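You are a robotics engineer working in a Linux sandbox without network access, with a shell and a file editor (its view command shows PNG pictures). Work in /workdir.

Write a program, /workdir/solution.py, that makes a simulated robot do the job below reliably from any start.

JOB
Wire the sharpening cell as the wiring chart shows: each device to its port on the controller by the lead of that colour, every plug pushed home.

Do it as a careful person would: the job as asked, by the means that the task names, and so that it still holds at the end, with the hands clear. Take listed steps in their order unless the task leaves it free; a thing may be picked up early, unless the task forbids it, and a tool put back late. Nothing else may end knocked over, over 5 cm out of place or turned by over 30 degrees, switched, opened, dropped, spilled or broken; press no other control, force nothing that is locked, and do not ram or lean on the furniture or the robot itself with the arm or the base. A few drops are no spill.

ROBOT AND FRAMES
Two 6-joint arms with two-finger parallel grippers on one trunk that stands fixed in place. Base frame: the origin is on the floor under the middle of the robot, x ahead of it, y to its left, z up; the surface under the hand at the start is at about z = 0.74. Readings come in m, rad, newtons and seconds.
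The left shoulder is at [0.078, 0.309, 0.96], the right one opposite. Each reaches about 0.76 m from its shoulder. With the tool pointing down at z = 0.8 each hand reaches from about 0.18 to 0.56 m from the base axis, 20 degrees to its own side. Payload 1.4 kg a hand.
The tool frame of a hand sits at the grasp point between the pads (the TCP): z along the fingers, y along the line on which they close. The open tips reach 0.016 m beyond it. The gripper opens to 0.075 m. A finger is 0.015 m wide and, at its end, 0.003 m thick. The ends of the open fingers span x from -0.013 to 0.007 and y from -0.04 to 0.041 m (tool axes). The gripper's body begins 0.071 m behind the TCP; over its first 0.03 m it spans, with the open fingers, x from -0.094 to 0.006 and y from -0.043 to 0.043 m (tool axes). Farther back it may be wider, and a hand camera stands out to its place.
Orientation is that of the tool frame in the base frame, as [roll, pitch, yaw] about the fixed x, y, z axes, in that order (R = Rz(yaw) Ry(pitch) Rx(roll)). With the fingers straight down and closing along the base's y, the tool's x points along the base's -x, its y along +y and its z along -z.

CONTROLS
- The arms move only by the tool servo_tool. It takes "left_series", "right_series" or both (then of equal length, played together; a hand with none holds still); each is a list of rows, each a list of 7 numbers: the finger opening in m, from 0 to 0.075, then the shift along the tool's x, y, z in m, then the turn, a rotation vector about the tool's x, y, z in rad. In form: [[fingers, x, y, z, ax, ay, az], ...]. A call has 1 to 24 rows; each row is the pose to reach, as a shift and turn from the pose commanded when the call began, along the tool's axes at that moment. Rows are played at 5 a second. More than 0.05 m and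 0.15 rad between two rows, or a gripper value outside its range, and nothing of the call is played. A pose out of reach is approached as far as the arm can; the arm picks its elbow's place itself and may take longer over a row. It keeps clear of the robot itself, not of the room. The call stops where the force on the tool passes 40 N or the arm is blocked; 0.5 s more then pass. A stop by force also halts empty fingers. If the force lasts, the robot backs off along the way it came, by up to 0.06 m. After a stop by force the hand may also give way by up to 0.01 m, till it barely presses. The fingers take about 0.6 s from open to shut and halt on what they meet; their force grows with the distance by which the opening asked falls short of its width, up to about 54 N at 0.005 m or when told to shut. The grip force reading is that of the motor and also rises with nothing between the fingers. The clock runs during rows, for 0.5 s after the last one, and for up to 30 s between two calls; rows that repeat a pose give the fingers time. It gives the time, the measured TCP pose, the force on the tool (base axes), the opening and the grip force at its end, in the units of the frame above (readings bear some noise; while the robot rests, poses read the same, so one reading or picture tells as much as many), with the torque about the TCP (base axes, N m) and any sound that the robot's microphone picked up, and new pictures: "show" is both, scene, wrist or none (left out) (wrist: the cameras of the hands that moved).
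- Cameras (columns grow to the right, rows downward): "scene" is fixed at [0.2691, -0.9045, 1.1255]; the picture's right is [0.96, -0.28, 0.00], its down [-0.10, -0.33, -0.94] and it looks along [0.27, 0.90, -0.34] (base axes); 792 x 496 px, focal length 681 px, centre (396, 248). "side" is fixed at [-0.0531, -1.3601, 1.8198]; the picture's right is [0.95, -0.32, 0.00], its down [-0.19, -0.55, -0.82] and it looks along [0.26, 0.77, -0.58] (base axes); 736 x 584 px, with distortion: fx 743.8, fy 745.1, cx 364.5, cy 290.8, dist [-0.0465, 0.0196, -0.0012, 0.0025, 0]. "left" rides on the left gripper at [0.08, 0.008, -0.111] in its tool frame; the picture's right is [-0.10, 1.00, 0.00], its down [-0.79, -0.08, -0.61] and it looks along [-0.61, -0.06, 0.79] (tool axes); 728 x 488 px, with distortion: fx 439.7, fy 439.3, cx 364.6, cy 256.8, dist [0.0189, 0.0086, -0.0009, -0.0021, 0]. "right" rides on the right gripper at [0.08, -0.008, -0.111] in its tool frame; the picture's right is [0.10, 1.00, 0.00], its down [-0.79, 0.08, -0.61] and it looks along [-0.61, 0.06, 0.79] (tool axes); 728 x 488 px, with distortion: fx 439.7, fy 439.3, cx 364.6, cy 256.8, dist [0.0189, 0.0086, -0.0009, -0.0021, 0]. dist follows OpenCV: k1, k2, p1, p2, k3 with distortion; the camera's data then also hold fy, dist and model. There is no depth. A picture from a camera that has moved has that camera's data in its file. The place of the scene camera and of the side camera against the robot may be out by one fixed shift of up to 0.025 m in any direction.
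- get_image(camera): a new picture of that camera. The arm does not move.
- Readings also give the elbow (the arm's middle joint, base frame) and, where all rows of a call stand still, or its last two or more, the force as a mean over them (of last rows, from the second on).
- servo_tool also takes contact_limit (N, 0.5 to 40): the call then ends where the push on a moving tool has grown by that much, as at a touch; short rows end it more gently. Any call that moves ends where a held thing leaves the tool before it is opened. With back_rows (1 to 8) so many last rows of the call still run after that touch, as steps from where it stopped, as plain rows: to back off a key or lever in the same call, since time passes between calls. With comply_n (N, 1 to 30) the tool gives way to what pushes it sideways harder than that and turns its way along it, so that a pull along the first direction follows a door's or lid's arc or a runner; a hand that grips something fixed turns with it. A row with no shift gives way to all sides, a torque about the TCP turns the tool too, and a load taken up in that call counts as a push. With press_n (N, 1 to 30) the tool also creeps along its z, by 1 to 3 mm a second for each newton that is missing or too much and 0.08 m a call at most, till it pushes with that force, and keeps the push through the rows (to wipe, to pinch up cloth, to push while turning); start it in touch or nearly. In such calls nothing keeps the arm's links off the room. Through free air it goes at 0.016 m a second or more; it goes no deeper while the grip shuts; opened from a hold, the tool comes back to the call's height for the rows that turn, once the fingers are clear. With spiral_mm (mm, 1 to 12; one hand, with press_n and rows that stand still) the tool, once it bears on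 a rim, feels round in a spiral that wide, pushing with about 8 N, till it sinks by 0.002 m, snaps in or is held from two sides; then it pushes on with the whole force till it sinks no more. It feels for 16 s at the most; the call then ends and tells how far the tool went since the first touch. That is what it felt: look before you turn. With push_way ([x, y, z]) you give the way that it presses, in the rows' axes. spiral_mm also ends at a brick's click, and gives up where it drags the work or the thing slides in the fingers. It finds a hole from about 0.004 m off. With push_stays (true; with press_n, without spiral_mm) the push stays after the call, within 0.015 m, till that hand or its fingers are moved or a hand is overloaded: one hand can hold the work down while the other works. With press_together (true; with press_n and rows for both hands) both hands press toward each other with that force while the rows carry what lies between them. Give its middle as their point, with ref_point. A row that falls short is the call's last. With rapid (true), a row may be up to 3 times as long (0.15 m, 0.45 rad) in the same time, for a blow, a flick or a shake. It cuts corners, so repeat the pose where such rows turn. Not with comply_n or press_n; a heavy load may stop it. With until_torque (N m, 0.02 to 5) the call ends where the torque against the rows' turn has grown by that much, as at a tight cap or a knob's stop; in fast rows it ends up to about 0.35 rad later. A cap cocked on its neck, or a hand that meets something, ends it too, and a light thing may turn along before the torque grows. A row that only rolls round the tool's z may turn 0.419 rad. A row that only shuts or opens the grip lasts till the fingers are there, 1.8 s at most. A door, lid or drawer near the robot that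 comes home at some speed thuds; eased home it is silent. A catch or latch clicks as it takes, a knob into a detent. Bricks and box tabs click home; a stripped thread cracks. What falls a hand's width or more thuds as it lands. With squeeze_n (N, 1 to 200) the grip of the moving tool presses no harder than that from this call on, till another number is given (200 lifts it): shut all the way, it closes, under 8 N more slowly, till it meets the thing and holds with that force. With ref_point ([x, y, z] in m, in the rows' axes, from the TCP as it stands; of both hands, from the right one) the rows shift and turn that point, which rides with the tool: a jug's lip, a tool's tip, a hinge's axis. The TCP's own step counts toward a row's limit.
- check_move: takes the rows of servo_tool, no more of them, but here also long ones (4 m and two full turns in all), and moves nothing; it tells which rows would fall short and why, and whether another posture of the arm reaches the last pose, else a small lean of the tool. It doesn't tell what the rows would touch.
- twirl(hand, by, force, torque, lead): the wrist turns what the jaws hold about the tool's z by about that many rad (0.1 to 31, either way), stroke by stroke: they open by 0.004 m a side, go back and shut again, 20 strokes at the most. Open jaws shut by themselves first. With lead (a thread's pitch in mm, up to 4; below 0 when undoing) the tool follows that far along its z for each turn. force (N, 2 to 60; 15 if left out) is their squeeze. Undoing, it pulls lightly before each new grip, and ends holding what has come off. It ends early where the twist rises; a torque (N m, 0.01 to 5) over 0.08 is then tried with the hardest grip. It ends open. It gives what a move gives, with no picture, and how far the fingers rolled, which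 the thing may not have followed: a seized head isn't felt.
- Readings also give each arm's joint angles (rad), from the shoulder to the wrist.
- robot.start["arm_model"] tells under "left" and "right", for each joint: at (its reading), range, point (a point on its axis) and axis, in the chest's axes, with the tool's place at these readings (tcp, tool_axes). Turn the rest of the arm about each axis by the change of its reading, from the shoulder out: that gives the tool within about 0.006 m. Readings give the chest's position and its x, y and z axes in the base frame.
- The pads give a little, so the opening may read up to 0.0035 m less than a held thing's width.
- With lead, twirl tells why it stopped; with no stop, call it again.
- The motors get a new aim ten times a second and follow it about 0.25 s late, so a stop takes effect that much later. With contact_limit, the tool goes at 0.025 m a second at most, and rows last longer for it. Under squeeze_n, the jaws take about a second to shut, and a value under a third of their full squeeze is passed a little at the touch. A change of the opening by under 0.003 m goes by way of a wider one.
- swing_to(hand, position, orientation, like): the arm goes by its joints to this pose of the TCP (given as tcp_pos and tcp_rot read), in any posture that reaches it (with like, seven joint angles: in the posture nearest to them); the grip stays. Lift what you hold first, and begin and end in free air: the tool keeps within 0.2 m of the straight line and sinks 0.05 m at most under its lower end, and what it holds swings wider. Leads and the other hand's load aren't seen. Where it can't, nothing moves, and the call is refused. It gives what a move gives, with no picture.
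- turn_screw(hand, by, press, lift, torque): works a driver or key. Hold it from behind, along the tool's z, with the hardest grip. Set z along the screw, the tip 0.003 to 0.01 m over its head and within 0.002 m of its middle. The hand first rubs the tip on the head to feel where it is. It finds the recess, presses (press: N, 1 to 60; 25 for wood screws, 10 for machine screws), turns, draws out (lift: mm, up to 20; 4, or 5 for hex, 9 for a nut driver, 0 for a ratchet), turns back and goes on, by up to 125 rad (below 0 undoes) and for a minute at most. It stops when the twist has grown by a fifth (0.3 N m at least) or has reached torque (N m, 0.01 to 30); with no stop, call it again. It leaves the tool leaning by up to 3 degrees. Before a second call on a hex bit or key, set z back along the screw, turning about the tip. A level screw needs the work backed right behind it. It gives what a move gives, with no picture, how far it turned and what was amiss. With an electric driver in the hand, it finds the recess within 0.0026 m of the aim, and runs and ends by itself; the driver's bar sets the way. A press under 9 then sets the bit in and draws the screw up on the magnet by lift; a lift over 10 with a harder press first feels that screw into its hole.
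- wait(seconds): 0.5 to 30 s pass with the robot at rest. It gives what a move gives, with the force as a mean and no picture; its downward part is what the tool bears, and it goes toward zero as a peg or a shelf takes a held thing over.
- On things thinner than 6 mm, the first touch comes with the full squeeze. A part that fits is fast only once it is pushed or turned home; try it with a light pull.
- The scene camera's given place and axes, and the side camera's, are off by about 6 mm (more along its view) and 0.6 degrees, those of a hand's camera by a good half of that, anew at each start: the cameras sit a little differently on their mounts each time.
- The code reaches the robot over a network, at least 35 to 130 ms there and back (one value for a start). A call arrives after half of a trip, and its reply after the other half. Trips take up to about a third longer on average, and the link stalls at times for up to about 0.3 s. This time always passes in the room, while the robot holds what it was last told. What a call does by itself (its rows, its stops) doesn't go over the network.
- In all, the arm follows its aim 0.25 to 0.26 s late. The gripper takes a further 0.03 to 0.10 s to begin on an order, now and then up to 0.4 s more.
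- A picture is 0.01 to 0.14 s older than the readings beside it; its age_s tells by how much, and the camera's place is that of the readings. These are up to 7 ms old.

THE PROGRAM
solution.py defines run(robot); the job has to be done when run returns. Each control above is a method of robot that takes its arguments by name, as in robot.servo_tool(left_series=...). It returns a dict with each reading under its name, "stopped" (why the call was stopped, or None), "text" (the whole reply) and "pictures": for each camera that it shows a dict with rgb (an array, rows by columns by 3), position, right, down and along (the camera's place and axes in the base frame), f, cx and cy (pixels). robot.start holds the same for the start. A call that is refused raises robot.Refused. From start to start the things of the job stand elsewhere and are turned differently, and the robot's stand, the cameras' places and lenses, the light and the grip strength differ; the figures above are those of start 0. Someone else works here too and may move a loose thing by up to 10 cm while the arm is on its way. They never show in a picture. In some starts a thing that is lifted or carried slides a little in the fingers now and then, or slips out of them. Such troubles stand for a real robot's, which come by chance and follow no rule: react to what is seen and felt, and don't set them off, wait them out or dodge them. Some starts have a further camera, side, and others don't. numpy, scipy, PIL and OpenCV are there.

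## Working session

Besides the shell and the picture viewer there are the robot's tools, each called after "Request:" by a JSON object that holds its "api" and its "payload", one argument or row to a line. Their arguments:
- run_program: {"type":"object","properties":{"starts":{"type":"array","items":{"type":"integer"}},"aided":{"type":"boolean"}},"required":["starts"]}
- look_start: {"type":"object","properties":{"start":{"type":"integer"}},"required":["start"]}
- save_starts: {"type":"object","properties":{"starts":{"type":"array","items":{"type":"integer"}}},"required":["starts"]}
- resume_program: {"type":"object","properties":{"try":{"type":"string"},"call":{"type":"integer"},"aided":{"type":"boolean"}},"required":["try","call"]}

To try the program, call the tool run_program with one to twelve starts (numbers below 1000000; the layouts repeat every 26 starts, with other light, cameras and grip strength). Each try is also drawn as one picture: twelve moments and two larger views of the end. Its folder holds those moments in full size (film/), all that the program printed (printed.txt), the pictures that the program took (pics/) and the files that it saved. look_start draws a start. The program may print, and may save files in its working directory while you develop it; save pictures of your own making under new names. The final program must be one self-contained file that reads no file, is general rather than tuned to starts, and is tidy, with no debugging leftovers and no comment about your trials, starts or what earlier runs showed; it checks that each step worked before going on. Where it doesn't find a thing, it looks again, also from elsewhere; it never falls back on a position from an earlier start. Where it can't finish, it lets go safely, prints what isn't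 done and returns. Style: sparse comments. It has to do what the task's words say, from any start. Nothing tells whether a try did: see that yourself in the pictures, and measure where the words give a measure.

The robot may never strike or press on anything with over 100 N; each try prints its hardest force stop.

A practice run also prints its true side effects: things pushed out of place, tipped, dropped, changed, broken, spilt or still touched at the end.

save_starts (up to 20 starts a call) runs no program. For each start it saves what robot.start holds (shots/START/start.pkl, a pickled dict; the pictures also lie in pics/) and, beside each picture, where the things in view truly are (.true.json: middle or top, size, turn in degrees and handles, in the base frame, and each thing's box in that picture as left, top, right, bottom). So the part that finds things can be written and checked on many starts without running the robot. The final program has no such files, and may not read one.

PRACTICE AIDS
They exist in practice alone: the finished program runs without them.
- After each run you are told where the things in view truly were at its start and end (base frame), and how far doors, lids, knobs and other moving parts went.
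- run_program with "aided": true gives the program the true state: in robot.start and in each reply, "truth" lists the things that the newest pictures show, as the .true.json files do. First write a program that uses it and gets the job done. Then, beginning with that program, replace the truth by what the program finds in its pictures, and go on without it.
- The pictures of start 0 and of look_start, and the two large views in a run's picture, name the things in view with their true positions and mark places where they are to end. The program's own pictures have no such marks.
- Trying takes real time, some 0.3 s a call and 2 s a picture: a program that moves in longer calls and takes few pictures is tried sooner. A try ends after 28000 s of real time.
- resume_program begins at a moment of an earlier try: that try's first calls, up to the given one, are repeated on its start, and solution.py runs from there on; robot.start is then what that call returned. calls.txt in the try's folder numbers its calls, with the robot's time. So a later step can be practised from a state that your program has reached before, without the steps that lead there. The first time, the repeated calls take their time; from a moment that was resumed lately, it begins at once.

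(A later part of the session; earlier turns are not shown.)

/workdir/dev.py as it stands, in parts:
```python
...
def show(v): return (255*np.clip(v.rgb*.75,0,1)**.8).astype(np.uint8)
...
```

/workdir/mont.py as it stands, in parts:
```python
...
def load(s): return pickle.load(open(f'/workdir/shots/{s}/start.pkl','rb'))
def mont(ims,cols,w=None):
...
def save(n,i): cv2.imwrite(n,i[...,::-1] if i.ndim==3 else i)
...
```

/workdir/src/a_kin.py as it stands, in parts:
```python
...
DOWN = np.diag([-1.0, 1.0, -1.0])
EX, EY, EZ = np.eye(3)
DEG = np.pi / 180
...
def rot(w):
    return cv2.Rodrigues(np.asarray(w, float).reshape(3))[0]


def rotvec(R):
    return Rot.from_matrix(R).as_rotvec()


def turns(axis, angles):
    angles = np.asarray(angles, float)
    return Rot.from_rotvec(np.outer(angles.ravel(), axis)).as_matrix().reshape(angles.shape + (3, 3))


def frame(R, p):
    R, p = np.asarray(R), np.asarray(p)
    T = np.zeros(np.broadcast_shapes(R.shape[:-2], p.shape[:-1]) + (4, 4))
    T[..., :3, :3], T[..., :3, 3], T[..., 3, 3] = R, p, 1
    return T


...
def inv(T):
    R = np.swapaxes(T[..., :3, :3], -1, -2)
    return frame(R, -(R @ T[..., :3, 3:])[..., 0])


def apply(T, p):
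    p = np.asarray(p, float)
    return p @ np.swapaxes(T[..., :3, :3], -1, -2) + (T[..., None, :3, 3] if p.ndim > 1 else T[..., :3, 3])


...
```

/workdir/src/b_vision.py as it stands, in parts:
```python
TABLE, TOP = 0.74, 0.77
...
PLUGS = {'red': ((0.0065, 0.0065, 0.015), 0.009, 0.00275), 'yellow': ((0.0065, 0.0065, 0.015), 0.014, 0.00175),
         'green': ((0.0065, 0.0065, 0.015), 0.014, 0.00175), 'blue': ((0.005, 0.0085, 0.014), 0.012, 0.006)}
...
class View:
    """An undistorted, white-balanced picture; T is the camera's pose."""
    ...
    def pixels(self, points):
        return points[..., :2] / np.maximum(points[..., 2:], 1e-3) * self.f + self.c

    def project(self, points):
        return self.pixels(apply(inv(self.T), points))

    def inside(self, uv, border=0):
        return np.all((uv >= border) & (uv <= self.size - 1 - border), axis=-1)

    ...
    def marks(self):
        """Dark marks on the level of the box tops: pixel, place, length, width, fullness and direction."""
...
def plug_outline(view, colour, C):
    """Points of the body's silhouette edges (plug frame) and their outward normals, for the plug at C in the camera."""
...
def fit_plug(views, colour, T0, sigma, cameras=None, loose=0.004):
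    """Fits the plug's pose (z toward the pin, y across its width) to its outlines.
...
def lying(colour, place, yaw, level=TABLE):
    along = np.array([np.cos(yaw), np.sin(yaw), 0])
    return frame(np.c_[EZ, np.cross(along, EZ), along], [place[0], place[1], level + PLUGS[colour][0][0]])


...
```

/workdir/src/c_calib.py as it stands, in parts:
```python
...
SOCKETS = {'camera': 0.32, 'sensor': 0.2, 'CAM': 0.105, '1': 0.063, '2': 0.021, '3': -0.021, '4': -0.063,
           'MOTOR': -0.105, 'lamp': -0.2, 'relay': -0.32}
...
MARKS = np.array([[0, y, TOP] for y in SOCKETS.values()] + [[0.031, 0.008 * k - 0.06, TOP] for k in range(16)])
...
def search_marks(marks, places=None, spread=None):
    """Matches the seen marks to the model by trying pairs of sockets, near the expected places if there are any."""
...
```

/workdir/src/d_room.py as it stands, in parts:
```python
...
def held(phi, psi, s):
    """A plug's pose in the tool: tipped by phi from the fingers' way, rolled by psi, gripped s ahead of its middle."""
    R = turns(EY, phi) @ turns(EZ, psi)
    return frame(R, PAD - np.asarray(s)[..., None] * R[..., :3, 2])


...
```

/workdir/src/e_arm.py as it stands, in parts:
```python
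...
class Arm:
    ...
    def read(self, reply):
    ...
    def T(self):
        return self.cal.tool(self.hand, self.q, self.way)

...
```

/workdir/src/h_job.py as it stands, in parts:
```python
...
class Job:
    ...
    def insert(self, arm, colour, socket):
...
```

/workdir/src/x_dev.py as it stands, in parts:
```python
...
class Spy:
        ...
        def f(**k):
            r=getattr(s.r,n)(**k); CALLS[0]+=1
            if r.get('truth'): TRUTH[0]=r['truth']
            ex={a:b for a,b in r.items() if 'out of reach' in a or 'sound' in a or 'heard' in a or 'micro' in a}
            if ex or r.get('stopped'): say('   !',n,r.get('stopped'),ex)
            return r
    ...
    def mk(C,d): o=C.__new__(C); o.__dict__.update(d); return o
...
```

View /tmp/a.png

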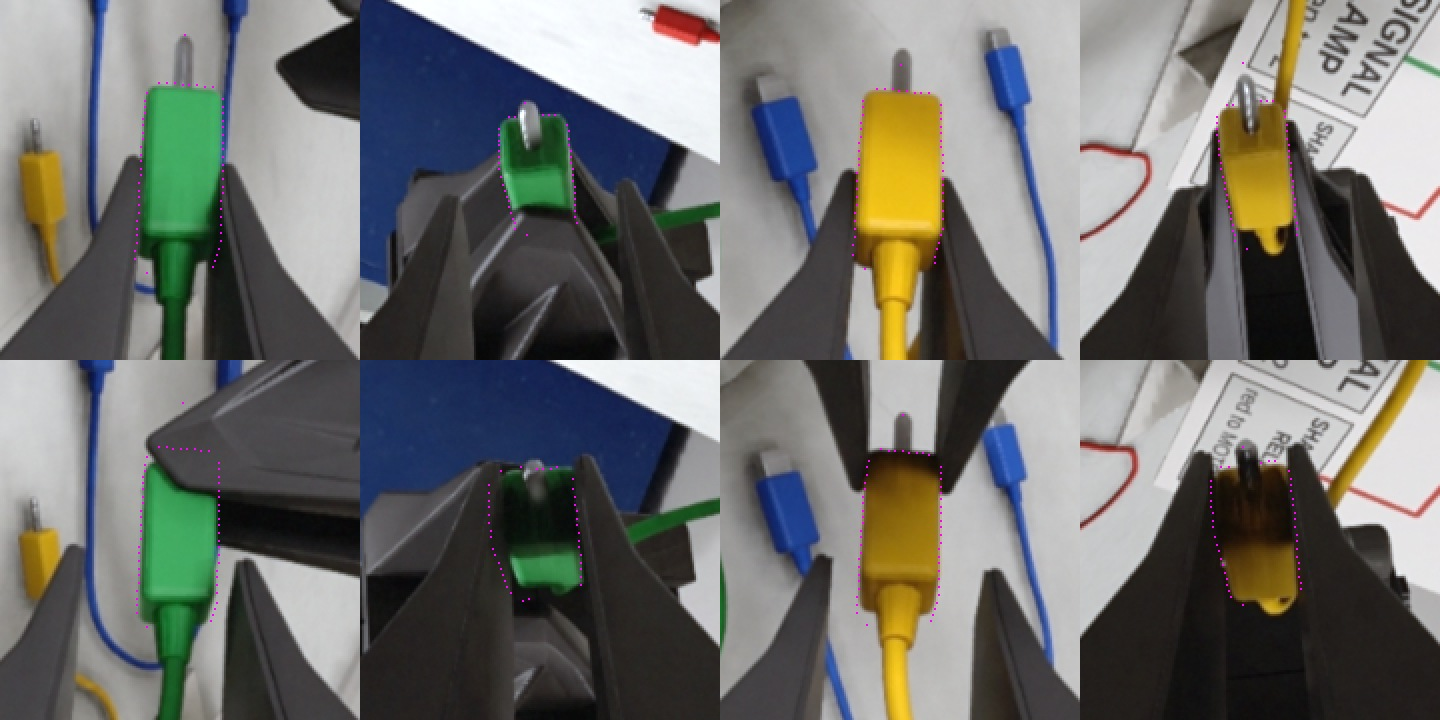

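```bash
cd /workdir && awk '$1>=300 && $1<=400' runs/018_start1/log.txt | grep -E "over|down|press|sight" | sed 's/TRUE.*//' | cut -c1-90 | head -48; echo; awk '$1>=690 && $1<=760' runs/018_start2/log.txt | grep -E "over|down|press|sight" | sed 's/TRUE.*//' | cut -c1-90 | head -36; python3 - <<'E'
import json,glob
t=json.load(open(sorted(glob.glob('/workdir/shots/1/pics/*scene.true.json')+glob.glob('/workdir/shots/1/*scene*.true.json'))[0]))
for x in (t['things'] if isinstance(t,dict) else t):
    if 'plug' in x['name'] or 'lead' in x['name']: print({k:v for k,v in x.items() if k!='box'})
E
```

```text
 306 sight (-0.7 1.1 7.7) sunk -6.92 -0.50 True 
 312 over (0.0 -0.4 3.4)
 313 down (-1.6 0.1 0.1)
 314 press 2 -0.63 (-0.5 0.6 2.3)
 315 press 4 -2.31 (-0.6 0.5 6.0)
 316 sight (0.5 -0.2 -2.9) sunk 2.59 -0.14 False 
 318 sight (0.2 0.2 -2.7) sunk 2.63 -0.32 False 
 323 over (-0.4 -0.3 2.3)
 324 down (0.4 2.0 -1.4)
 325 press 2 -1.70 (-0.9 -0.2 3.9)
 326 press 4 -3.73 (0.2 0.5 6.2)
 327 sight (2.5 -1.3 -4.3) sunk 2.79 -0.21 False 
 329 sight (0.5 -0.1 -1.3) sunk 1.03 -0.20 False 
 335 over (-0.8 -0.7 2.7)
 336 down (-0.6 -1.4 -0.0)
 337 press 2 -2.58 (-0.5 0.3 3.3)
 338 press 4 -4.97 (-1.6 2.8 5.6)
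 339 sight (4.5 -2.8 -5.7) sunk 2.85 -0.18 False 
 341 sight (0.8 -2.0 1.0) sunk -2.06 1.24 False 
 347 over (-1.4 1.3 0.3)
 348 down (-1.0 1.6 -0.6)
 349 press 2 -2.47 (-0.1 1.4 6.2)
 350 press 4 -2.98 (-0.2 -0.4 8.3)
 351 sight (2.3 -2.1 -3.5) sunk 1.80 0.49 False 
 353 sight (1.1 -2.2 -1.0) sunk -0.20 1.25 False 
 359 over (0.1 -0.3 2.6)
 360 down (-1.4 2.7 -2.4)
 361 press 2 -4.78 (-0.6 1.3 4.6)
 362 press 4 -5.05 (-0.1 0.4 9.3)
 363 sight (2.3 -2.1 -5.3) sunk 3.49 0.50 False 
 365 sight (-0.3 -0.6 -1.9) sunk 1.80 0.69 False 
 371 over (-0.7 0.7 2.1)
 372 down (-1.4 -1.4 1.0)
 373 press 2 -4.58 (0.1 0.1 3.0)
 374 press 4 -6.94 (-0.9 1.8 5.5)
 375 sight (7.1 -4.7 -7.0) sunk 2.21 -0.19 False 
 377 sight (5.4 -3.4 -3.6) sunk -0.24 -0.39 False 
 383 over (-0.1 0.4 2.2)
 384 down (-0.083 0.954 -0.668)
 385 press 2 -5.19 (-0.7 1.2 4.9)
 386 press 4 -5.78 (0.1 0.9 8.6)
 387 sight (0.7 -1.9 -5.9) sunk 4.93 1.17 False 
 388 press 7 -6.97 (-1.0 0.7 11.9)
 389 press 10 -7.43 (-1.2 1.3 13.9)
 390 press 13 -8.04 (-1.2 1.1 16.5)
 391 press 16 -3.70 (-0.7 0.9 2.8)
 392 press 20 -3.97 (-1.0 0.9 3.3)
 393 press 24 -3.42 (-0.6 1.2 2.6)

 697 sight (-4.8 -1.6 4.0) sunk -1.54 3.85 False 
 703 over (-2.2 -2.8 3.2)
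 704 down (-3.8 -4.3 3.0)
 705 press 2 2.93 (-0.3 -0.3 7.7)
 706 press 4 2.37 (-1.3 2.1 7.1)
 707 sight (-1.6 -5.6 2.1) sunk -3.26 5.56 False 
 709 sight (-5.9 -6.0 2.4) sunk -0.75 8.11 False 
 715 over (-2.7 0.1 0.7)
 716 down (-5.5 -0.8 -1.6)
 717 press 2 0.98 (0.1 1.0 6.8)
 718 press 4 0.26 (-0.7 1.1 7.3)
 719 sight (-9.4 1.1 -0.3) sunk 6.18 4.00 False 
 720 press 7 -1.11 (-1.0 1.6 12.8)
 721 press 10 -1.66 (-0.3 1.5 14.9)
 722 press 13 -2.68 (-0.1 1.8 17.5)
 723 press 16 -4.06 (-1.2 1.6 21.0)
 724 press 20 -6.20 (-0.4 1.5 24.5)
 725 press 24 1.76 (-0.6 1.0 4.4)
 727 press 28 1.05 (-1.4 1.5 4.5)
 728 sight (-4.9 0.9 1.0) sunk 1.93 1.77 False 
 730 sight (-10.2 6.0 4.5) sunk 4.37 0.60 False 
 736 over (-2.0 1.9 1.0)
 737 down (-3.4 1.5 -0.9)
 738 press 2 0.12 (-0.7 -0.1 11.2)
 739 press 4 -0.13 (-0.2 0.4 11.8)
 740 sight (-1.6 0.6 -0.4) sunk 1.67 0.39 False 
 742 sight (-5.3 4.4 0.3) sunk 4.90 -0.68 False 
 748 over (-2.4 2.0 -0.4)
 749 down (-2.8 1.7 -1.5)
 750 press 2 -1.61 (0.0 -0.4 9.2)
 751 press 4 -2.26 (-1.3 1.1 9.8)
 752 sight (-4.7 3.4 -2.5) sunk 6.73 -0.22 False 
 753 press 7 -3.31 (-1.3 2.0 14.2)
 754 press 10 -4.25 (-1.8 1.9 17.1)
 755 press 13 -4.86 (-1.2 0.6 20.4)
 756 press 16 -7.53 (-1.2 1.0 24.4)
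{'name': 'blue lead', 'centre': [0.682, 0.117, 0.743], 'corners': [[0.709, 0.049, 0.742], [0.721, 0.152, 0.742], [0.612, 0.219, 0.745], [0.605, 0.078, 0.747]], 'top_z': 0.747}
{'name': 'blue plug', 'centre': [0.593, 0.228, 0.745], 'size': [0.017, 0.01, 0.046], 'yaw': -115.0, 'tilt': 90, 'foot_top_z': [0.74, 0.75]}
{'name': 'blue plug', 'centre': [0.588, 0.09, 0.746], 'size': [0.017, 0.01, 0.046], 'yaw': -126.0, 'tilt': 87, 'foot_top_z': [0.74, 0.752]}
{'name': 'yellow lead', 'centre': [0.647, -0.003, 0.744], 'corners': [[0.601, -0.099, 0.746], [0.7, -0.033, 0.743], [0.672, 0.056, 0.745], [0.546, 0.019, 0.746]], 'top_z': 0.747}
{'name': 'yellow plug', 'centre': [0.525, 0.009, 0.746], 'size': [0.013, 0.013, 0.051], 'yaw': -66.0, 'tilt': 90, 'foot_top_z': [0.74, 0.753]}
{'name': 'yellow plug', 'centre': [0.58, -0.111, 0.746], 'size': [0.013, 0.013, 0.051], 'yaw': -60.0, 'tilt': 90, 'foot_top_z': [0.74, 0.753]}
{'name': 'green lead', 'centre': [0.71, -0.16, 0.744], 'corners': [[0.728, -0.23, 0.743], [0.737, -0.097, 0.743], [0.68, -0.041, 0.747], [0.62, -0.176, 0.746]], 'top_z': 0.747}
{'name': 'green plug', 'centre': [0.66, -0.027, 0.746], 'size': [0.013, 0.013, 0.051], 'yaw': -124.0, 'tilt': 90, 'foot_top_z': [0.74, 0.753]}
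{'name': 'green plug', 'centre': [0.599, -0.166, 0.746], 'size': [0.013, 0.013, 0.051], 'yaw': -117.0, 'tilt': 90, 'foot_top_z': [0.74, 0.753]}
{'name': 'red lead', 'centre': [0.664, -0.338, 0.743], 'corners': [[0.588, -0.414, 0.746], [0.705, -0.383, 0.742], [0.696, -0.283, 0.742], [0.578, -0.275, 0.746]], 'top_z': 0.747}
{'name': 'red plug', 'centre': [0.557, -0.276, 0.746], 'size': [0.013, 0.013, 0.046], 'yaw': -86.0, 'tilt': 90, 'foot_top_z': [0.74, 0.753]}
{'name': 'red plug', 'centre': [0.567, -0.416, 0.746], 'size': [0.013, 0.013, 0.046], 'yaw': -86.0, 'tilt': 90, 'foot_top_z': [0.74, 0.753]}
```

```bash
cd /workdir && cat dev.py mont.py | head -70; ls runs/018_start1/pics | head -12; ls runs/018_start1/pics | wc -l; grep -n get_image runs/018_start1/calls.txt | head -5; ls tmp | head -50; du -sh runs; df -h /workdir | tail -1
```

```text
import glob,json,time
from mont import *
for f in sorted(glob.glob('/workdir/src/[a-w]_*.py')): exec(compile(open(f).read(),f,'exec'))
np.set_printoptions(precision=4,suppress=True,linewidth=170)
def truth(s):
    T={}
    for c in ['scene','right','left','side']:
        for t in json.load(open(f'/workdir/shots/{s}/pics/000_{c}.true.json'))['things']:
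            if 'plug' in t['name']: T[(t['name'].split()[0],tuple(t['centre']))]=t
    return T
def show(v): return (255*np.clip(v.rgb*.75,0,1)**.8).astype(np.uint8)
def meas(r,h): return frame(Rot.from_euler('xyz',r[h+'_tcp_rot']).as_matrix(),r[h+'_tcp_pos'])
import pickle,sys,numpy as np,cv2
def load(s): return pickle.load(open(f'/workdir/shots/{s}/start.pkl','rb'))
def mont(ims,cols,w=None):
    H=max(i.shape[0] for i in ims);W=max(i.shape[1] for i in ims)
    rows=(len(ims)+cols-1)//cols
    o=np.zeros((H*rows,W*cols,3),np.uint8)
    for k,i in enumerate(ims):
        if i.ndim==2: i=np.dstack([i]*3)
        o[(k//cols)*H:(k//cols)*H+i.shape[0],(k%cols)*W:(k%cols)*W+i.shape[1]]=i
    if w: o=cv2.resize(o,(w,int(o.shape[0]*w/o.shape[1])),interpolation=cv2.INTER_AREA)
    return o
def save(n,i): cv2.imwrite(n,i[...,::-1] if i.ndim==3 else i)
if __name__=='__main__':
    cam=sys.argv[1]; ss=[int(x) for x in sys.argv[3:]]
    ims=[]
    for s in ss:
        i=load(s)['pictures'][cam]['rgb'].copy()
        cv2.putText(i,str(s),(10,30),0,1,(255,0,255),2); ims.append(i)
    save(sys.argv[2],mont(ims,2))
def plot(series,w=500,h=330,title='',xl=None,yl=None,lines=True):
    im=np.full((h,w,3),255,np.uint8)
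    X=np.concatenate([s[0] for s in series]);Y=np.concatenate([s[1] for s in series])
    x0,x1=xl or (X.min(),X.max());y0,y1=yl or (Y.min(),Y.max())
    f=lambda x,y:(int(40+(x-x0)/(x1-x0+1e-12)*(w-50)),int(h-20-(y-y0)/(y1-y0+1e-12)*(h-45)))
    cols=[(220,0,0),(0,150,0),(0,0,220),(200,120,0),(160,0,160),(0,150,150),(0,0,0)]
    if y0<0<y1: cv2.line(im,f(x0,0),f(x1,0),(190,190,190))
    if x0<0<x1: cv2.line(im,f(0,y0),f(0,y1),(190,190,190))
    for k,(x,y) in enumerate(series):
        p=[f(a,b) for a,b in zip(x,y)]
        for a in p: cv2.circle(im,a,2,cols[k%7],-1)
        if lines:
            for a,b in zip(p,p[1:]): cv2.line(im,a,b,cols[k%7],1,cv2.LINE_AA)
    for t,p in [(title,(50,14)),(f'{y1:.3g}',(0,28)),(f'{y0:.3g}',(0,h-20)),(f'{x0:.3g}',(40,h-4)),(f'{x1:.3g}',(w-45,h-4))]: cv2.putText(im,t,p,0,.42,(0,0,0),1,cv2.LINE_AA)
    return im
000_left.json
000_left.png
000_right.json
000_right.png
000_scene.json
000_scene.png
000_side.json
000_side.png
005_right.json
005_right.png
008_right.json
008_right.png
246
4:4 8.6 s get_image
6:6 11.1 s get_image
8:8 13.6 s get_image
10:10 17.1 s get_image
12:12 20.9 s get_image
V.pkl
a.png
a.py
an1.py
an2.py
b.png
ba.py
ba2.py
body.txt
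layouts.pkl
obs.pkl
off.py
rect.py
t1.py
t10.py
t11.py
t12.py
t13.py
t14.py
t15.py
t2.py
t3.py
t4.py
t5.py
t6.py
t7.py
t8.py
t9.py
y_r.py
775M	runs
/dev/vda        252G  2.4G   79G   3% /
```

```bash
cd /workdir && cat >> dev.py <<'E'
from PIL import Image
def dumps(run,tags=None):
    out=[]
    with open(f'/workdir/runs/{run}/views.pkl','rb') as f:
        while True:
            try: d=pickle.load(f)
            except EOFError: break
            if tags is None or d[0] in tags: out.append(d)
    return out
def view_of(run,d):
    n=f"/workdir/runs/{run}/pics/{d['call']:03d}_{d['hand']}"
    p=json.load(open(n+'.json')); p['rgb']=np.array(Image.open(n+'.png').convert('RGB'))
    v=View(p); v.__dict__.update(d); return v
E
cat runs/018_start1/pics/005_right.json | head -c 600; cat > tmp/v1.py <<'E'
import sys; sys.path.insert(0,'/workdir')
from dev import *
ims=[]
for run in ('018_start1','018_start2','018_start0'):
    seen=set()
    for tag,colour,Cs,vs in dumps(run,('low','hand')):
        if (tag=='hand' and len(vs)<2) or (tag,colour) in seen: continue
        seen.add((tag,colour))
        v=view_of(run,vs[0]); C=v.fitted; half,pin,_=PLUGS[colour]
        u=v.pixels(apply(C,[0,0,half[2]]))
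        im=cv2.resize(cv2.getRectSubPix(show(v),(72,72),(round(u[0])+.5,round(u[1])+.5)),None,fx=4,fy=4,interpolation=cv2.INTER_CUBIC)
        for p in ([0,0,half[2]+pin],):
            w=(v.pixels(apply(C,p))-np.round(u)+35.5)*4
            cv2.circle(im,tuple(w.astype(int)),2,(255,0,255),-1)
        ims.append(im)
save('/tmp/a.png',mont(ims[:20],5))
E
python3 tmp/v1.py
```

```text
{"position": [0.2381, -0.087, 1.0657], "right": [-0.4323, 0.9017, -0.0123], "down": [0.5939, 0.2949, 0.7486], "along": [0.6786, 0.3162, -0.6629], "f": 439.7, "cx": 364.6, "cy": 256.8, "fy": 439.3, "dist": [0.0189, 0.0086, -0.0009, -0.0021, 0], "model": "radial", "age_s": 0.017}Traceback (most recent call last):
  File "/workdir/tmp/v1.py", line 9, in <module>
    v=view_of(run,vs[0]); C=v.fitted; half,pin,_=PLUGS[colour]
  File "/workdir/dev.py", line 24, in view_of
    p=json.load(open(n+'.json')); p['rgb']=np.array(Image.open(n+'.png').convert('RGB'))
                ~~~~^^^^^^^^^^^
FileNotFoundError: [Errno 2] No such file or directory: '/workdir/runs/018_start1/pics/039_right.json'
```

View /tmp/a.png

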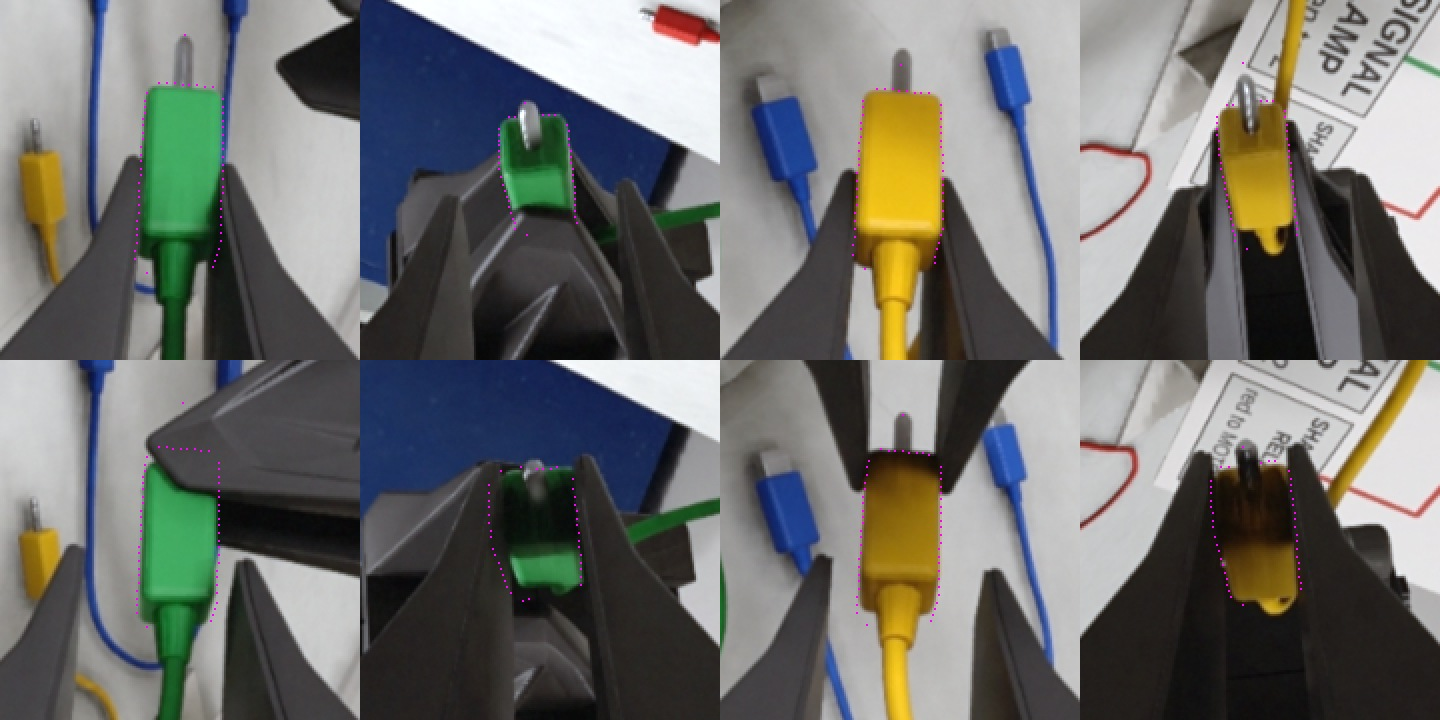

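```bash
cd /workdir && ls runs/018_start1/pics | grep png | sed -n 14,24p | tr '\n' ' '; python3 -c "
from dev import *
print([(d[0],d[3][0]['call']) for d in dumps('018_start1')[:8]])"; sed -n 28,42p runs/018_start1/calls.txt | cut -c1-60
```

```text
029_left.png 032_left.png 034_left.png 038_right.png 042_right.png 046_right.png 050_right.png 059_right.png 063_right.png 068_left.png 069_right.png [('find', 30), ('find', 33), ('hover', 36), ('low', 39), ('hand', 47), ('hand', 50), ('take', 54), ('take', 58)]
28 47.1 s servo_tool
29 50.6 s servo_tool
30 50.7 s get_image
31 54.7 s servo_tool
32 57.2 s servo_tool
33 57.3 s get_image
34 61.4 s servo_tool
35 63.7 s servo_tool
36 63.8 s get_image
37 65.6 s servo_tool
38 66.6 s servo_tool
39 66.7 s get_image
40 68.2 s servo_tool
41 69.2 s servo_tool
42 70.3 s servo_tool
```

```bash
cd /workdir && grep -c get_image runs/018_start1/calls.txt; ls runs/018_start1/pics | grep png | grep -v ^000 | wc -l;  ls runs/018_start1/pics | grep png | tail -12 | tr '\n' ' '; grep get_image runs/018_start1/calls.txt | head -24 | cut -d' ' -f1 | tr '\n' ' '; echo; ls runs/018_start1/pics | grep png | grep -v ^000 | head -24 | tr '\n' ' '
```

```text
119
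119
521_right.png 526_left.png 528_left.png 538_left.png 543_left.png 551_scene.png 553_left.png 556_left.png 559_left.png 562_right.png 565_right.png 573_right.png 4 6 8 10 12 14 17 19 21 23 25 27 30 33 36 39 47 50 54 55 58 59 69 70 
005_right.png 008_right.png 010_right.png 013_right.png 015_right.png 018_right.png 022_left.png 024_left.png 026_left.png 029_left.png 032_left.png 034_left.png 038_right.png 042_right.png 046_right.png 050_right.png 059_right.png 063_right.png 068_left.png 069_right.png 072_left.png 073_right.png 086_left.png 087_right.png 
```

```bash
cd /workdir && python3 - <<'E'
s=open('dev.py').read()
s=s.replace('''    n=f"/workdir/runs/{run}/pics/{d['call']:03d}_{d['hand']}"
''','''    calls=[int(l.split()[0]) for l in open(f'/workdir/runs/{run}/calls.txt') if 'get_image' in l]
    files=sorted((f for f in glob.glob(f'/workdir/runs/{run}/pics/*.png') if '/000_' not in f),key=lambda f:int(f.split('/')[-1].split('_')[0]))
    n=files[len(files)-len(calls)+calls.index(d['call'])][:-4]
''')
open('dev.py','w').write(s)
E
python3 tmp/v1.py
```

```text
(no output)
```

View /tmp/a.png

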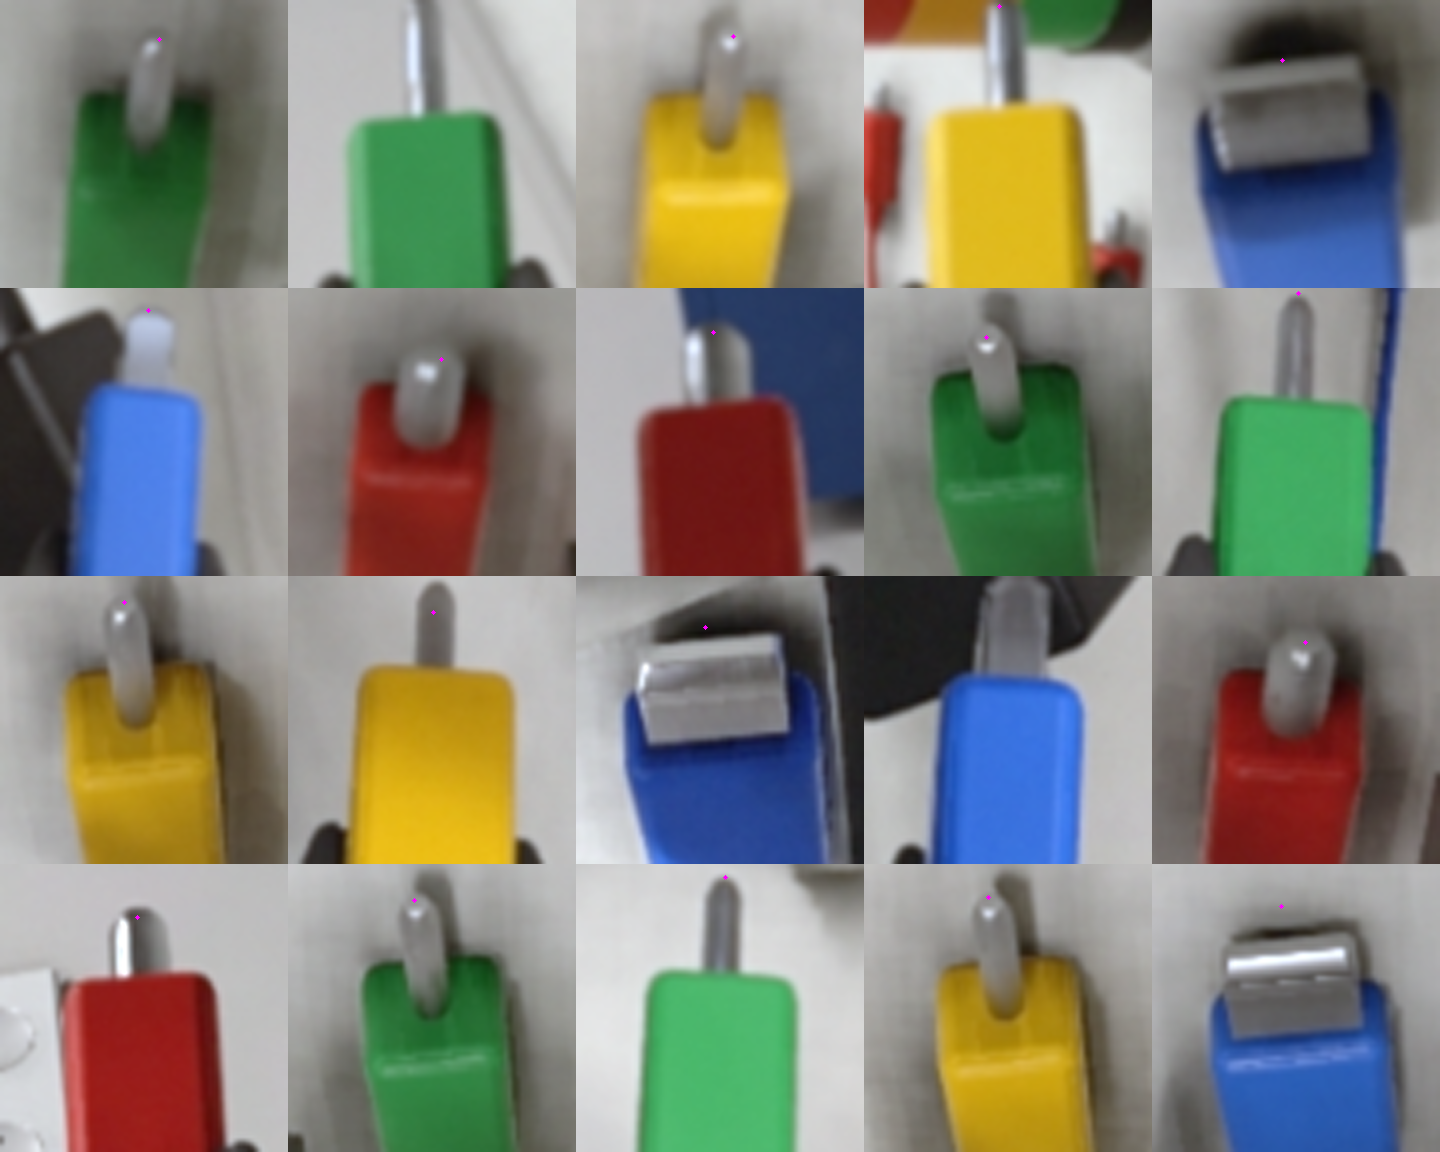

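```bash
cd /workdir && cat > tmp/v2.py <<'E'
import sys; sys.path.insert(0,'/workdir')
import dev
from dev import *
D=[]
for run in ('018_start1','018_start2','018_start0'):
    for tag,colour,Cs,vs in dumps(run,('low','hover','find')):
        v=view_of(run,vs[0])
        for C in ([v.fitted] if tag=='low' else Cs):
            P=v.T@C
            if abs(P[2,3]-.746)<.003 and C[2,3]<.25: D.append((run,tag,colour,v,P))
print(len(D))
def err(colour,half,bevel,sel):
    dev.PLUGS[colour]=(half,)+dev.PLUGS[colour][1:]; dev.BEVEL=bevel; e=[];z=[];f=[]
    for run,tag,c,v,P in D:
        if c!=colour: continue
        P=lying(c,P[:2,3],np.arctan2(P[1,2],P[0,2]))
        Q,a,d=fit_plug([v],c,P,[.01,.01,.0015,.03,.03,.4])
        p,n,r,w=v.res; e.append(np.mean(np.minimum(r*r,1.5))); z.append(Q[2,3]-P[2,3]); f.append(v.fat)
    return '%.3f/%.1f/%.2f'%(np.median(e),np.median(z)*1e3,np.median(f))
for colour in PLUGS:
    h=PLUGS[colour][0]
    print(colour,sum(d[2]==colour for d in D))
    for bevel in (.001,.0015,.002,.0025):
        print('  ',bevel,[err(colour,(h[0],h[1],L),bevel,0) for L in (.0135,.014,.0145,.015,.0155)])
E
python3 tmp/v2.py
```

```text
49
red 11
   0.001 ['0.251/-0.1/0.00', '0.226/-0.3/0.00', '0.289/-0.2/-0.00', '0.277/-0.2/-0.01', '0.301/-0.1/-0.02']
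   0.0015 ['0.121/0.1/0.10', '0.134/0.0/0.04', '0.178/-0.1/0.00', '0.219/-0.1/0.00', '0.256/-0.1/0.00']
   0.002 ['0.089/0.2/0.17', '0.261/0.1/0.20', '0.283/0.0/0.15', '0.156/-0.0/0.11', '0.169/-0.0/0.06']
   0.0025 ['0.122/0.1/0.26', '0.135/0.1/0.24', '0.108/0.1/0.21', '0.227/0.1/0.26', '0.259/0.1/0.20']
yellow 16
   0.001 ['0.123/0.0/-0.06', '0.109/-0.4/-0.16', '0.176/-0.5/-0.19', '0.209/-0.4/-0.19', '0.248/-0.4/-0.17']
   0.0015 ['0.084/0.1/-0.01', '0.090/-0.1/-0.05', '0.118/-0.2/-0.09', '0.147/-0.3/-0.09', '0.185/-0.3/-0.09']
   0.002 ['0.059/0.0/0.01', '0.063/0.0/0.00', '0.067/-0.0/-0.01', '0.095/-0.1/-0.02', '0.125/-0.1/-0.02']
   0.0025 ['0.049/0.0/0.06', '0.053/0.0/0.04', '0.057/0.0/0.03', '0.059/0.0/0.02', '0.093/0.0/0.01']
green 11
   0.001 ['0.171/-0.7/-0.34', '0.182/-0.6/-0.35', '0.185/-0.5/-0.36', '0.218/-0.5/-0.39', '0.246/-0.4/-0.40']
   0.0015 ['0.129/-0.2/-0.28', '0.142/-0.4/-0.30', '0.140/-0.3/-0.35', '0.159/-0.3/-0.37', '0.192/-0.3/-0.37']
   0.002 ['0.090/-0.1/-0.09', '0.107/-0.1/-0.10', '0.111/-0.1/-0.13', '0.119/-0.1/-0.14', '0.140/-0.1/-0.16']
   0.0025 ['0.095/-0.0/-0.02', '0.101/-0.0/-0.02', '0.106/-0.0/-0.03', '0.129/-0.0/-0.05', '0.124/-0.0/-0.07']
blue 11
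   0.001 ['0.136/-0.9/-0.48', '0.187/-1.1/-0.51', '0.246/-1.1/-0.53', '0.303/-1.0/-0.54', '0.342/-1.0/-0.56']
   0.0015 ['0.109/-0.6/-0.38', '0.139/-0.8/-0.40', '0.167/-0.9/-0.44', '0.223/-0.9/-0.46', '0.277/-0.9/-0.46']
   0.002 ['0.073/-0.3/-0.25', '0.065/-0.4/-0.29', '0.086/-0.5/-0.32', '0.142/-0.6/-0.35', '0.216/-0.7/-0.37']
   0.0025 ['0.063/-0.1/-0.17', '0.043/-0.2/-0.20', '0.033/-0.3/-0.22', '0.078/-0.5/-0.26', '0.147/-0.5/-0.28']
```

```bash
cd /workdir && cat > tmp/v3.py <<'E'
import sys; sys.path.insert(0,'/workdir')
import dev
from dev import *
dev.PLUGS['blue']=((.005,.0085,.015),.009,.006)
dev.BEVEL=float(sys.argv[1])
ims=[]
def big(v,colour,C,r=48,k=5):
    u=np.round(v.pixels(C[:3,3]))
    im=cv2.resize(cv2.getRectSubPix(show(v),(2*r-24,2*r+24),(u[0]+.5,u[1]+.5)),None,fx=k,fy=k,interpolation=cv2.INTER_CUBIC)
    p,n=plug_outline(v,colour,C); P=apply(C,p); uv=v.pixels(P)+n*(dev.BEVEL*v.f[0]/P[:,2])[:,None]
    for w in np.vstack([uv,v.pixels(apply(C,[[0,0,.015+dev.PLUGS[colour][1]],[0,0,-.022]]))]):
        cv2.circle(im,tuple(((w-u+[r-12.5,r+11.5]+.5)*k-.5).round().astype(int)),1,(255,0,255),-1)
    return im
for run in ('018_start1','018_start2'):
    seen=set()
    for tag,colour,Cs,vs in dumps(run,('hover','hand')):
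        if (tag=='hand' and len(vs)<2) or (tag,colour) in seen or colour=='green' or (run[-1]=='2')!=(colour=='yellow' ): continue
        seen.add((tag,colour))
        v=view_of(run,vs[0])
        if tag=='hover':
            P=v.T@Cs[0]; P=lying(colour,P[:2,3],np.arctan2(P[1,2],P[0,2])); fit_plug([v],colour,P,[.01,.01,.0015,.03,.03,.4])
        else:
            H=inv(v.tool)@v.T@v.fitted
            if colour=='yellow': H=held(23*DEG,0,-.006)
            fit_plug([v],colour,H,[.003,.0005,.003,.01,.01,.01],[v.mount])
        ims.append(big(v,colour,v.fitted))
save('/tmp/a.png',mont(ims[:8],3))
E
python3 tmp/v3.py .002
```

```text
(no output)
```

View /tmp/a.png

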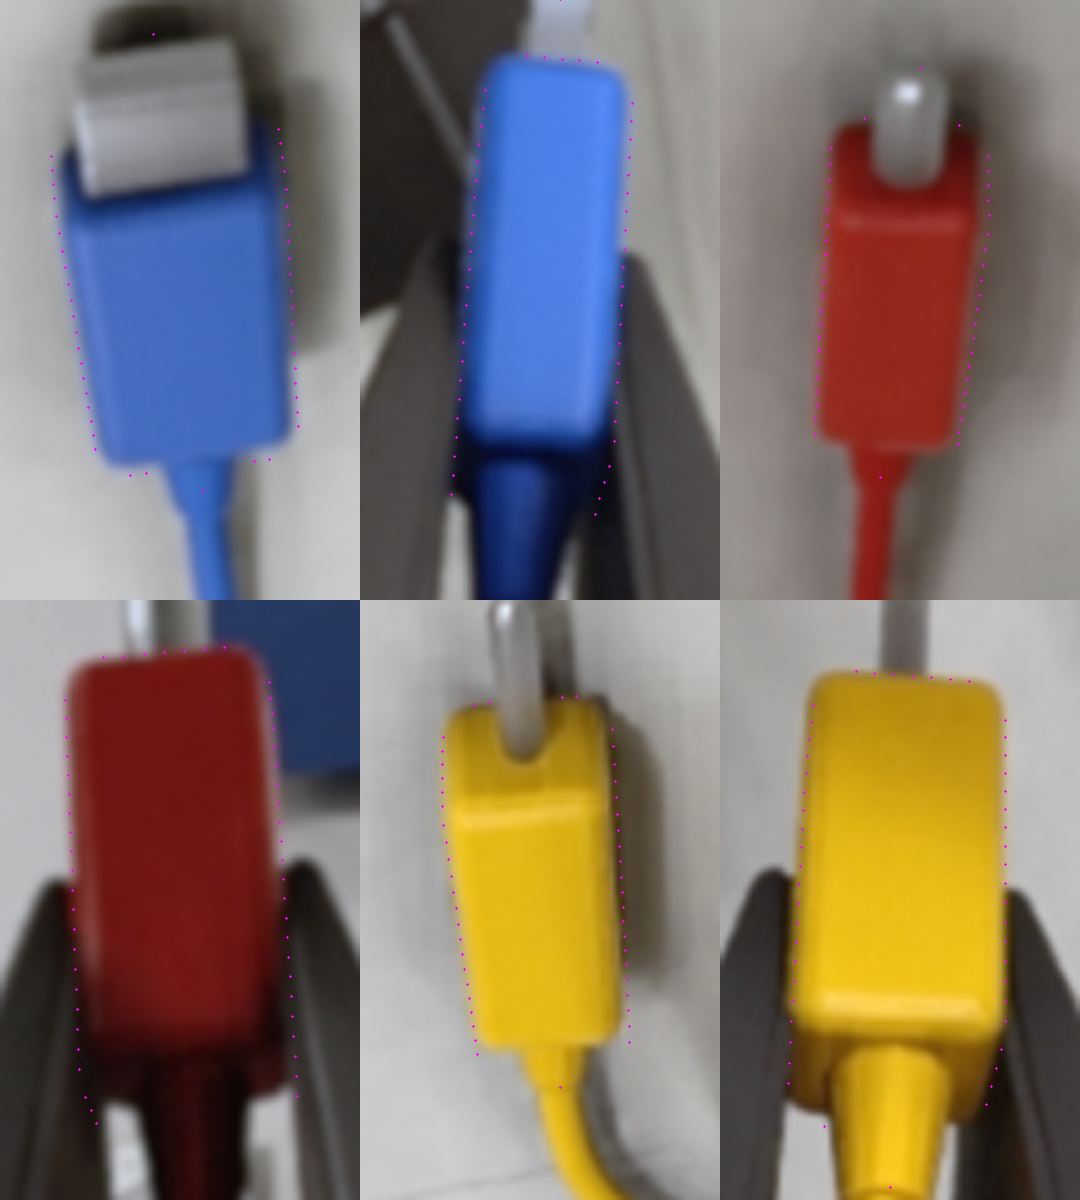

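```bash
cd /workdir && grep -h "shut" runs/018_start*/log.txt | awk '{print $(NF-1)}' | sort | uniq -c | tr '\n' ' '; cat > tmp/v4.py <<'E'
import sys; sys.path.insert(0,'/workdir')
import dev
from dev import *
dev.PLUGS['blue']=((.005,.0085,.015),.009,.006); dev.BEVEL=.002
run='018_start1'
S=pickle.load(open(sorted(glob.glob(f'/workdir/runs/{run}/s0*.pkl'))[-1],'rb')); place=S['cal']['place']; print(place)
M=MARKS+np.r_[place,0]
ims=[]
for tag,colour,Cs,vs in dumps(run,('find','hover','socket')):
    if vs[0]['call']<240: continue
    v=view_of(run,vs[0]); mk=v.marks(); pr=search_marks(mk,M,.01)
    if len(pr)<12 or (pr[:,0]<10).sum()<3: continue
    K=np.array([[v.f[0],0,v.c[0]],[0,v.f[1],v.c[1]],[0,0,1]]); Ti=inv(v.T)
    ok,r,t=cv2.solvePnP(M[pr[:,0]],np.ascontiguousarray(mk[pr[:,1],:2]),K,None,rotvec(Ti[:3,:3]).reshape(3,1).copy(),Ti[:3,3].reshape(3,1).copy(),True)
    T=inv(frame(rot(r),t.ravel())); d=(T-v.T)[:3,3]*1e3; v.T=T
    out=[]
    for c,name in (('blue','CAM'),('green','2'),('yellow','3'),('red','MOTOR')):
        if c=='red' and v.call<500: continue
        best=None
        for yaw in ([90] if c=='blue' else (0,30,60)):
            P=frame(turns(EZ,yaw*DEG)@DOWN,np.r_[place+[0,SOCKETS[name]],TOP+.015])
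            if not v.inside(v.project(P[:3,3]),40): continue
            Q,a,dd=fit_plug([v],c,P,[.0003,.0003,.0003,.02,.02,.3])
            if best is None or a>best[0]: best=(a,v.fitted.copy(),v.fat)
        if best and best[0]>.4 and len(ims)<40:
            C=best[1]; r_=40;k=4
            u=np.round(v.pixels(C[:3,3]))
            im=cv2.resize(cv2.getRectSubPix(show(v),(60,90),(u[0]+.5,u[1]+.5)),None,fx=k,fy=k,interpolation=cv2.INTER_CUBIC)
            p,n=plug_outline(v,c,C); P=apply(C,p); uv=v.pixels(P)+n*(dev.BEVEL*v.f[0]/P[:,2])[:,None]
            for w in np.vstack([uv,v.pixels(apply(C,[[0,0,-.022]]))]): cv2.circle(im,tuple(((w-u+[29.5,44.5])*k-.5).round().astype(int)),1,(255,0,255),-1)
            ims.append((c,C[2,3],im)); out.append((c,round(C[2,3],3),round(best[0],2),round(best[2],2)))
    print(v.call,tag,len(pr),d.round(1),out)
sel=[]
for c in PLUGS: sel+=[i[2] for i in sorted([i for i in ims if i[0]==c],key=lambda i:i[1])[::2][:3]]
save('/tmp/a.png',mont(sel,6))
E
python3 tmp/v4.py | cut -c1-200 | head -20
```

```text
      5 0       1 0.0001       2 0.0002       1 0.0056       1 0.0081       1 0.0092       1 0.0117       3 0.0118       3 0.0119       5 0.012       3 0.0121       4 0.0122       2 0.0123       2 0.0124       1 0.0156       2 0.0157       1 0.0159       1 0.0161       1 0.0167 [ 0.4073 -0.0296]Traceback (most recent call last):
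  File "/workdir/tmp/v4.py", line 35, in <module>
    save('/tmp/a.png',mont(sel,6))
                      ~~~~^^^^^^^
  File "/workdir/mont.py", line 4, in mont
    H=max(i.shape[0] for i in ims);W=max(i.shape[1] for i in ims)
ValueError: max() iterable argument is empty
```

View /tmp/a.png

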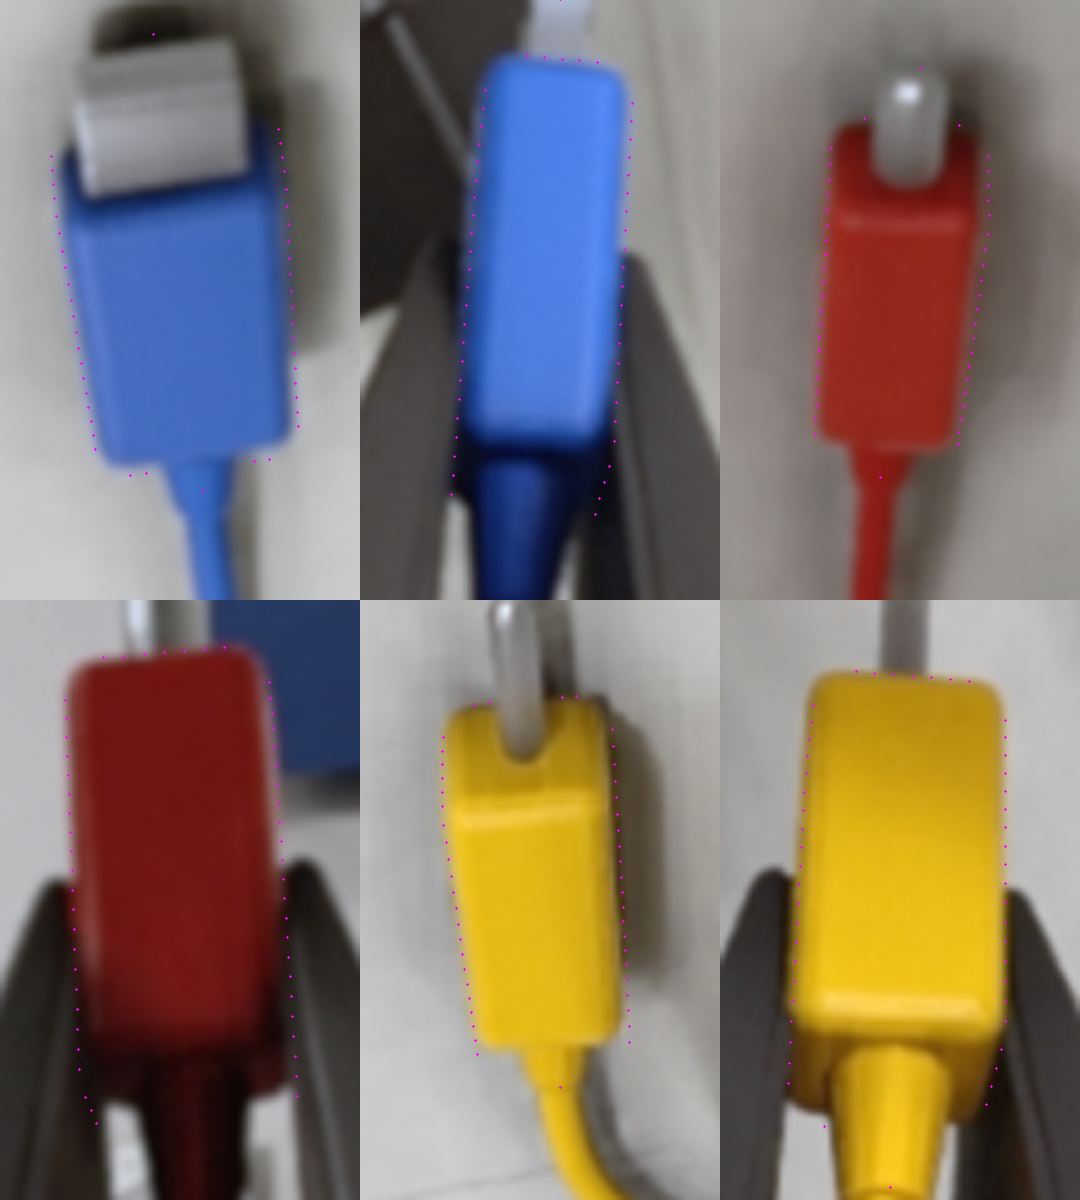

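```bash
cd /workdir && sed -i 's/pr=search_marks(mk,M,.01)/pr=match_marks(mk,M,.0035)/; s/if len(pr)<12 or (pr\[:,0\]<10).sum()<3: continue/if len(pr)<9 or (pr[:,0]<10).sum()<1: continue/' tmp/v4.py && rm -f /tmp/a.png; python3 tmp/v4.py | cut -c1-200 | head -20
```

```text
[ 0.4073 -0.0296]
255 find 15 [-15.8   2.3  -0.4] []
306 socket 9 [-1.4 -1.2  1.1] [('yellow', np.float64(0.104), 0.75, np.float64(0.27))]
365 socket 9 [-1.6 -0.3  0.2] [('yellow', np.float64(0.109), 0.84, np.float64(-0.07))]
426 find 17 [-13.9   1.   -1.2] []
428 hover 17 [-3.9 -0.3  4. ] [('blue', np.float64(0.314), 0.51, np.float64(0.29)), ('green', np.float64(0.24), 0.92, np.float64(-0.19)), ('yellow', np.float64(0.204), 0.93, np.float64(-0.76))]
506 find 9 [-5.7  2.2 -8.2] [('blue', np.float64(0.199), 1.0, np.float64(0.4)), ('green', np.float64(0.255), 0.92, np.float64(-0.01)), ('yellow', np.float64(0.283), 0.55, np.float64(1.19)), ('red', np
```

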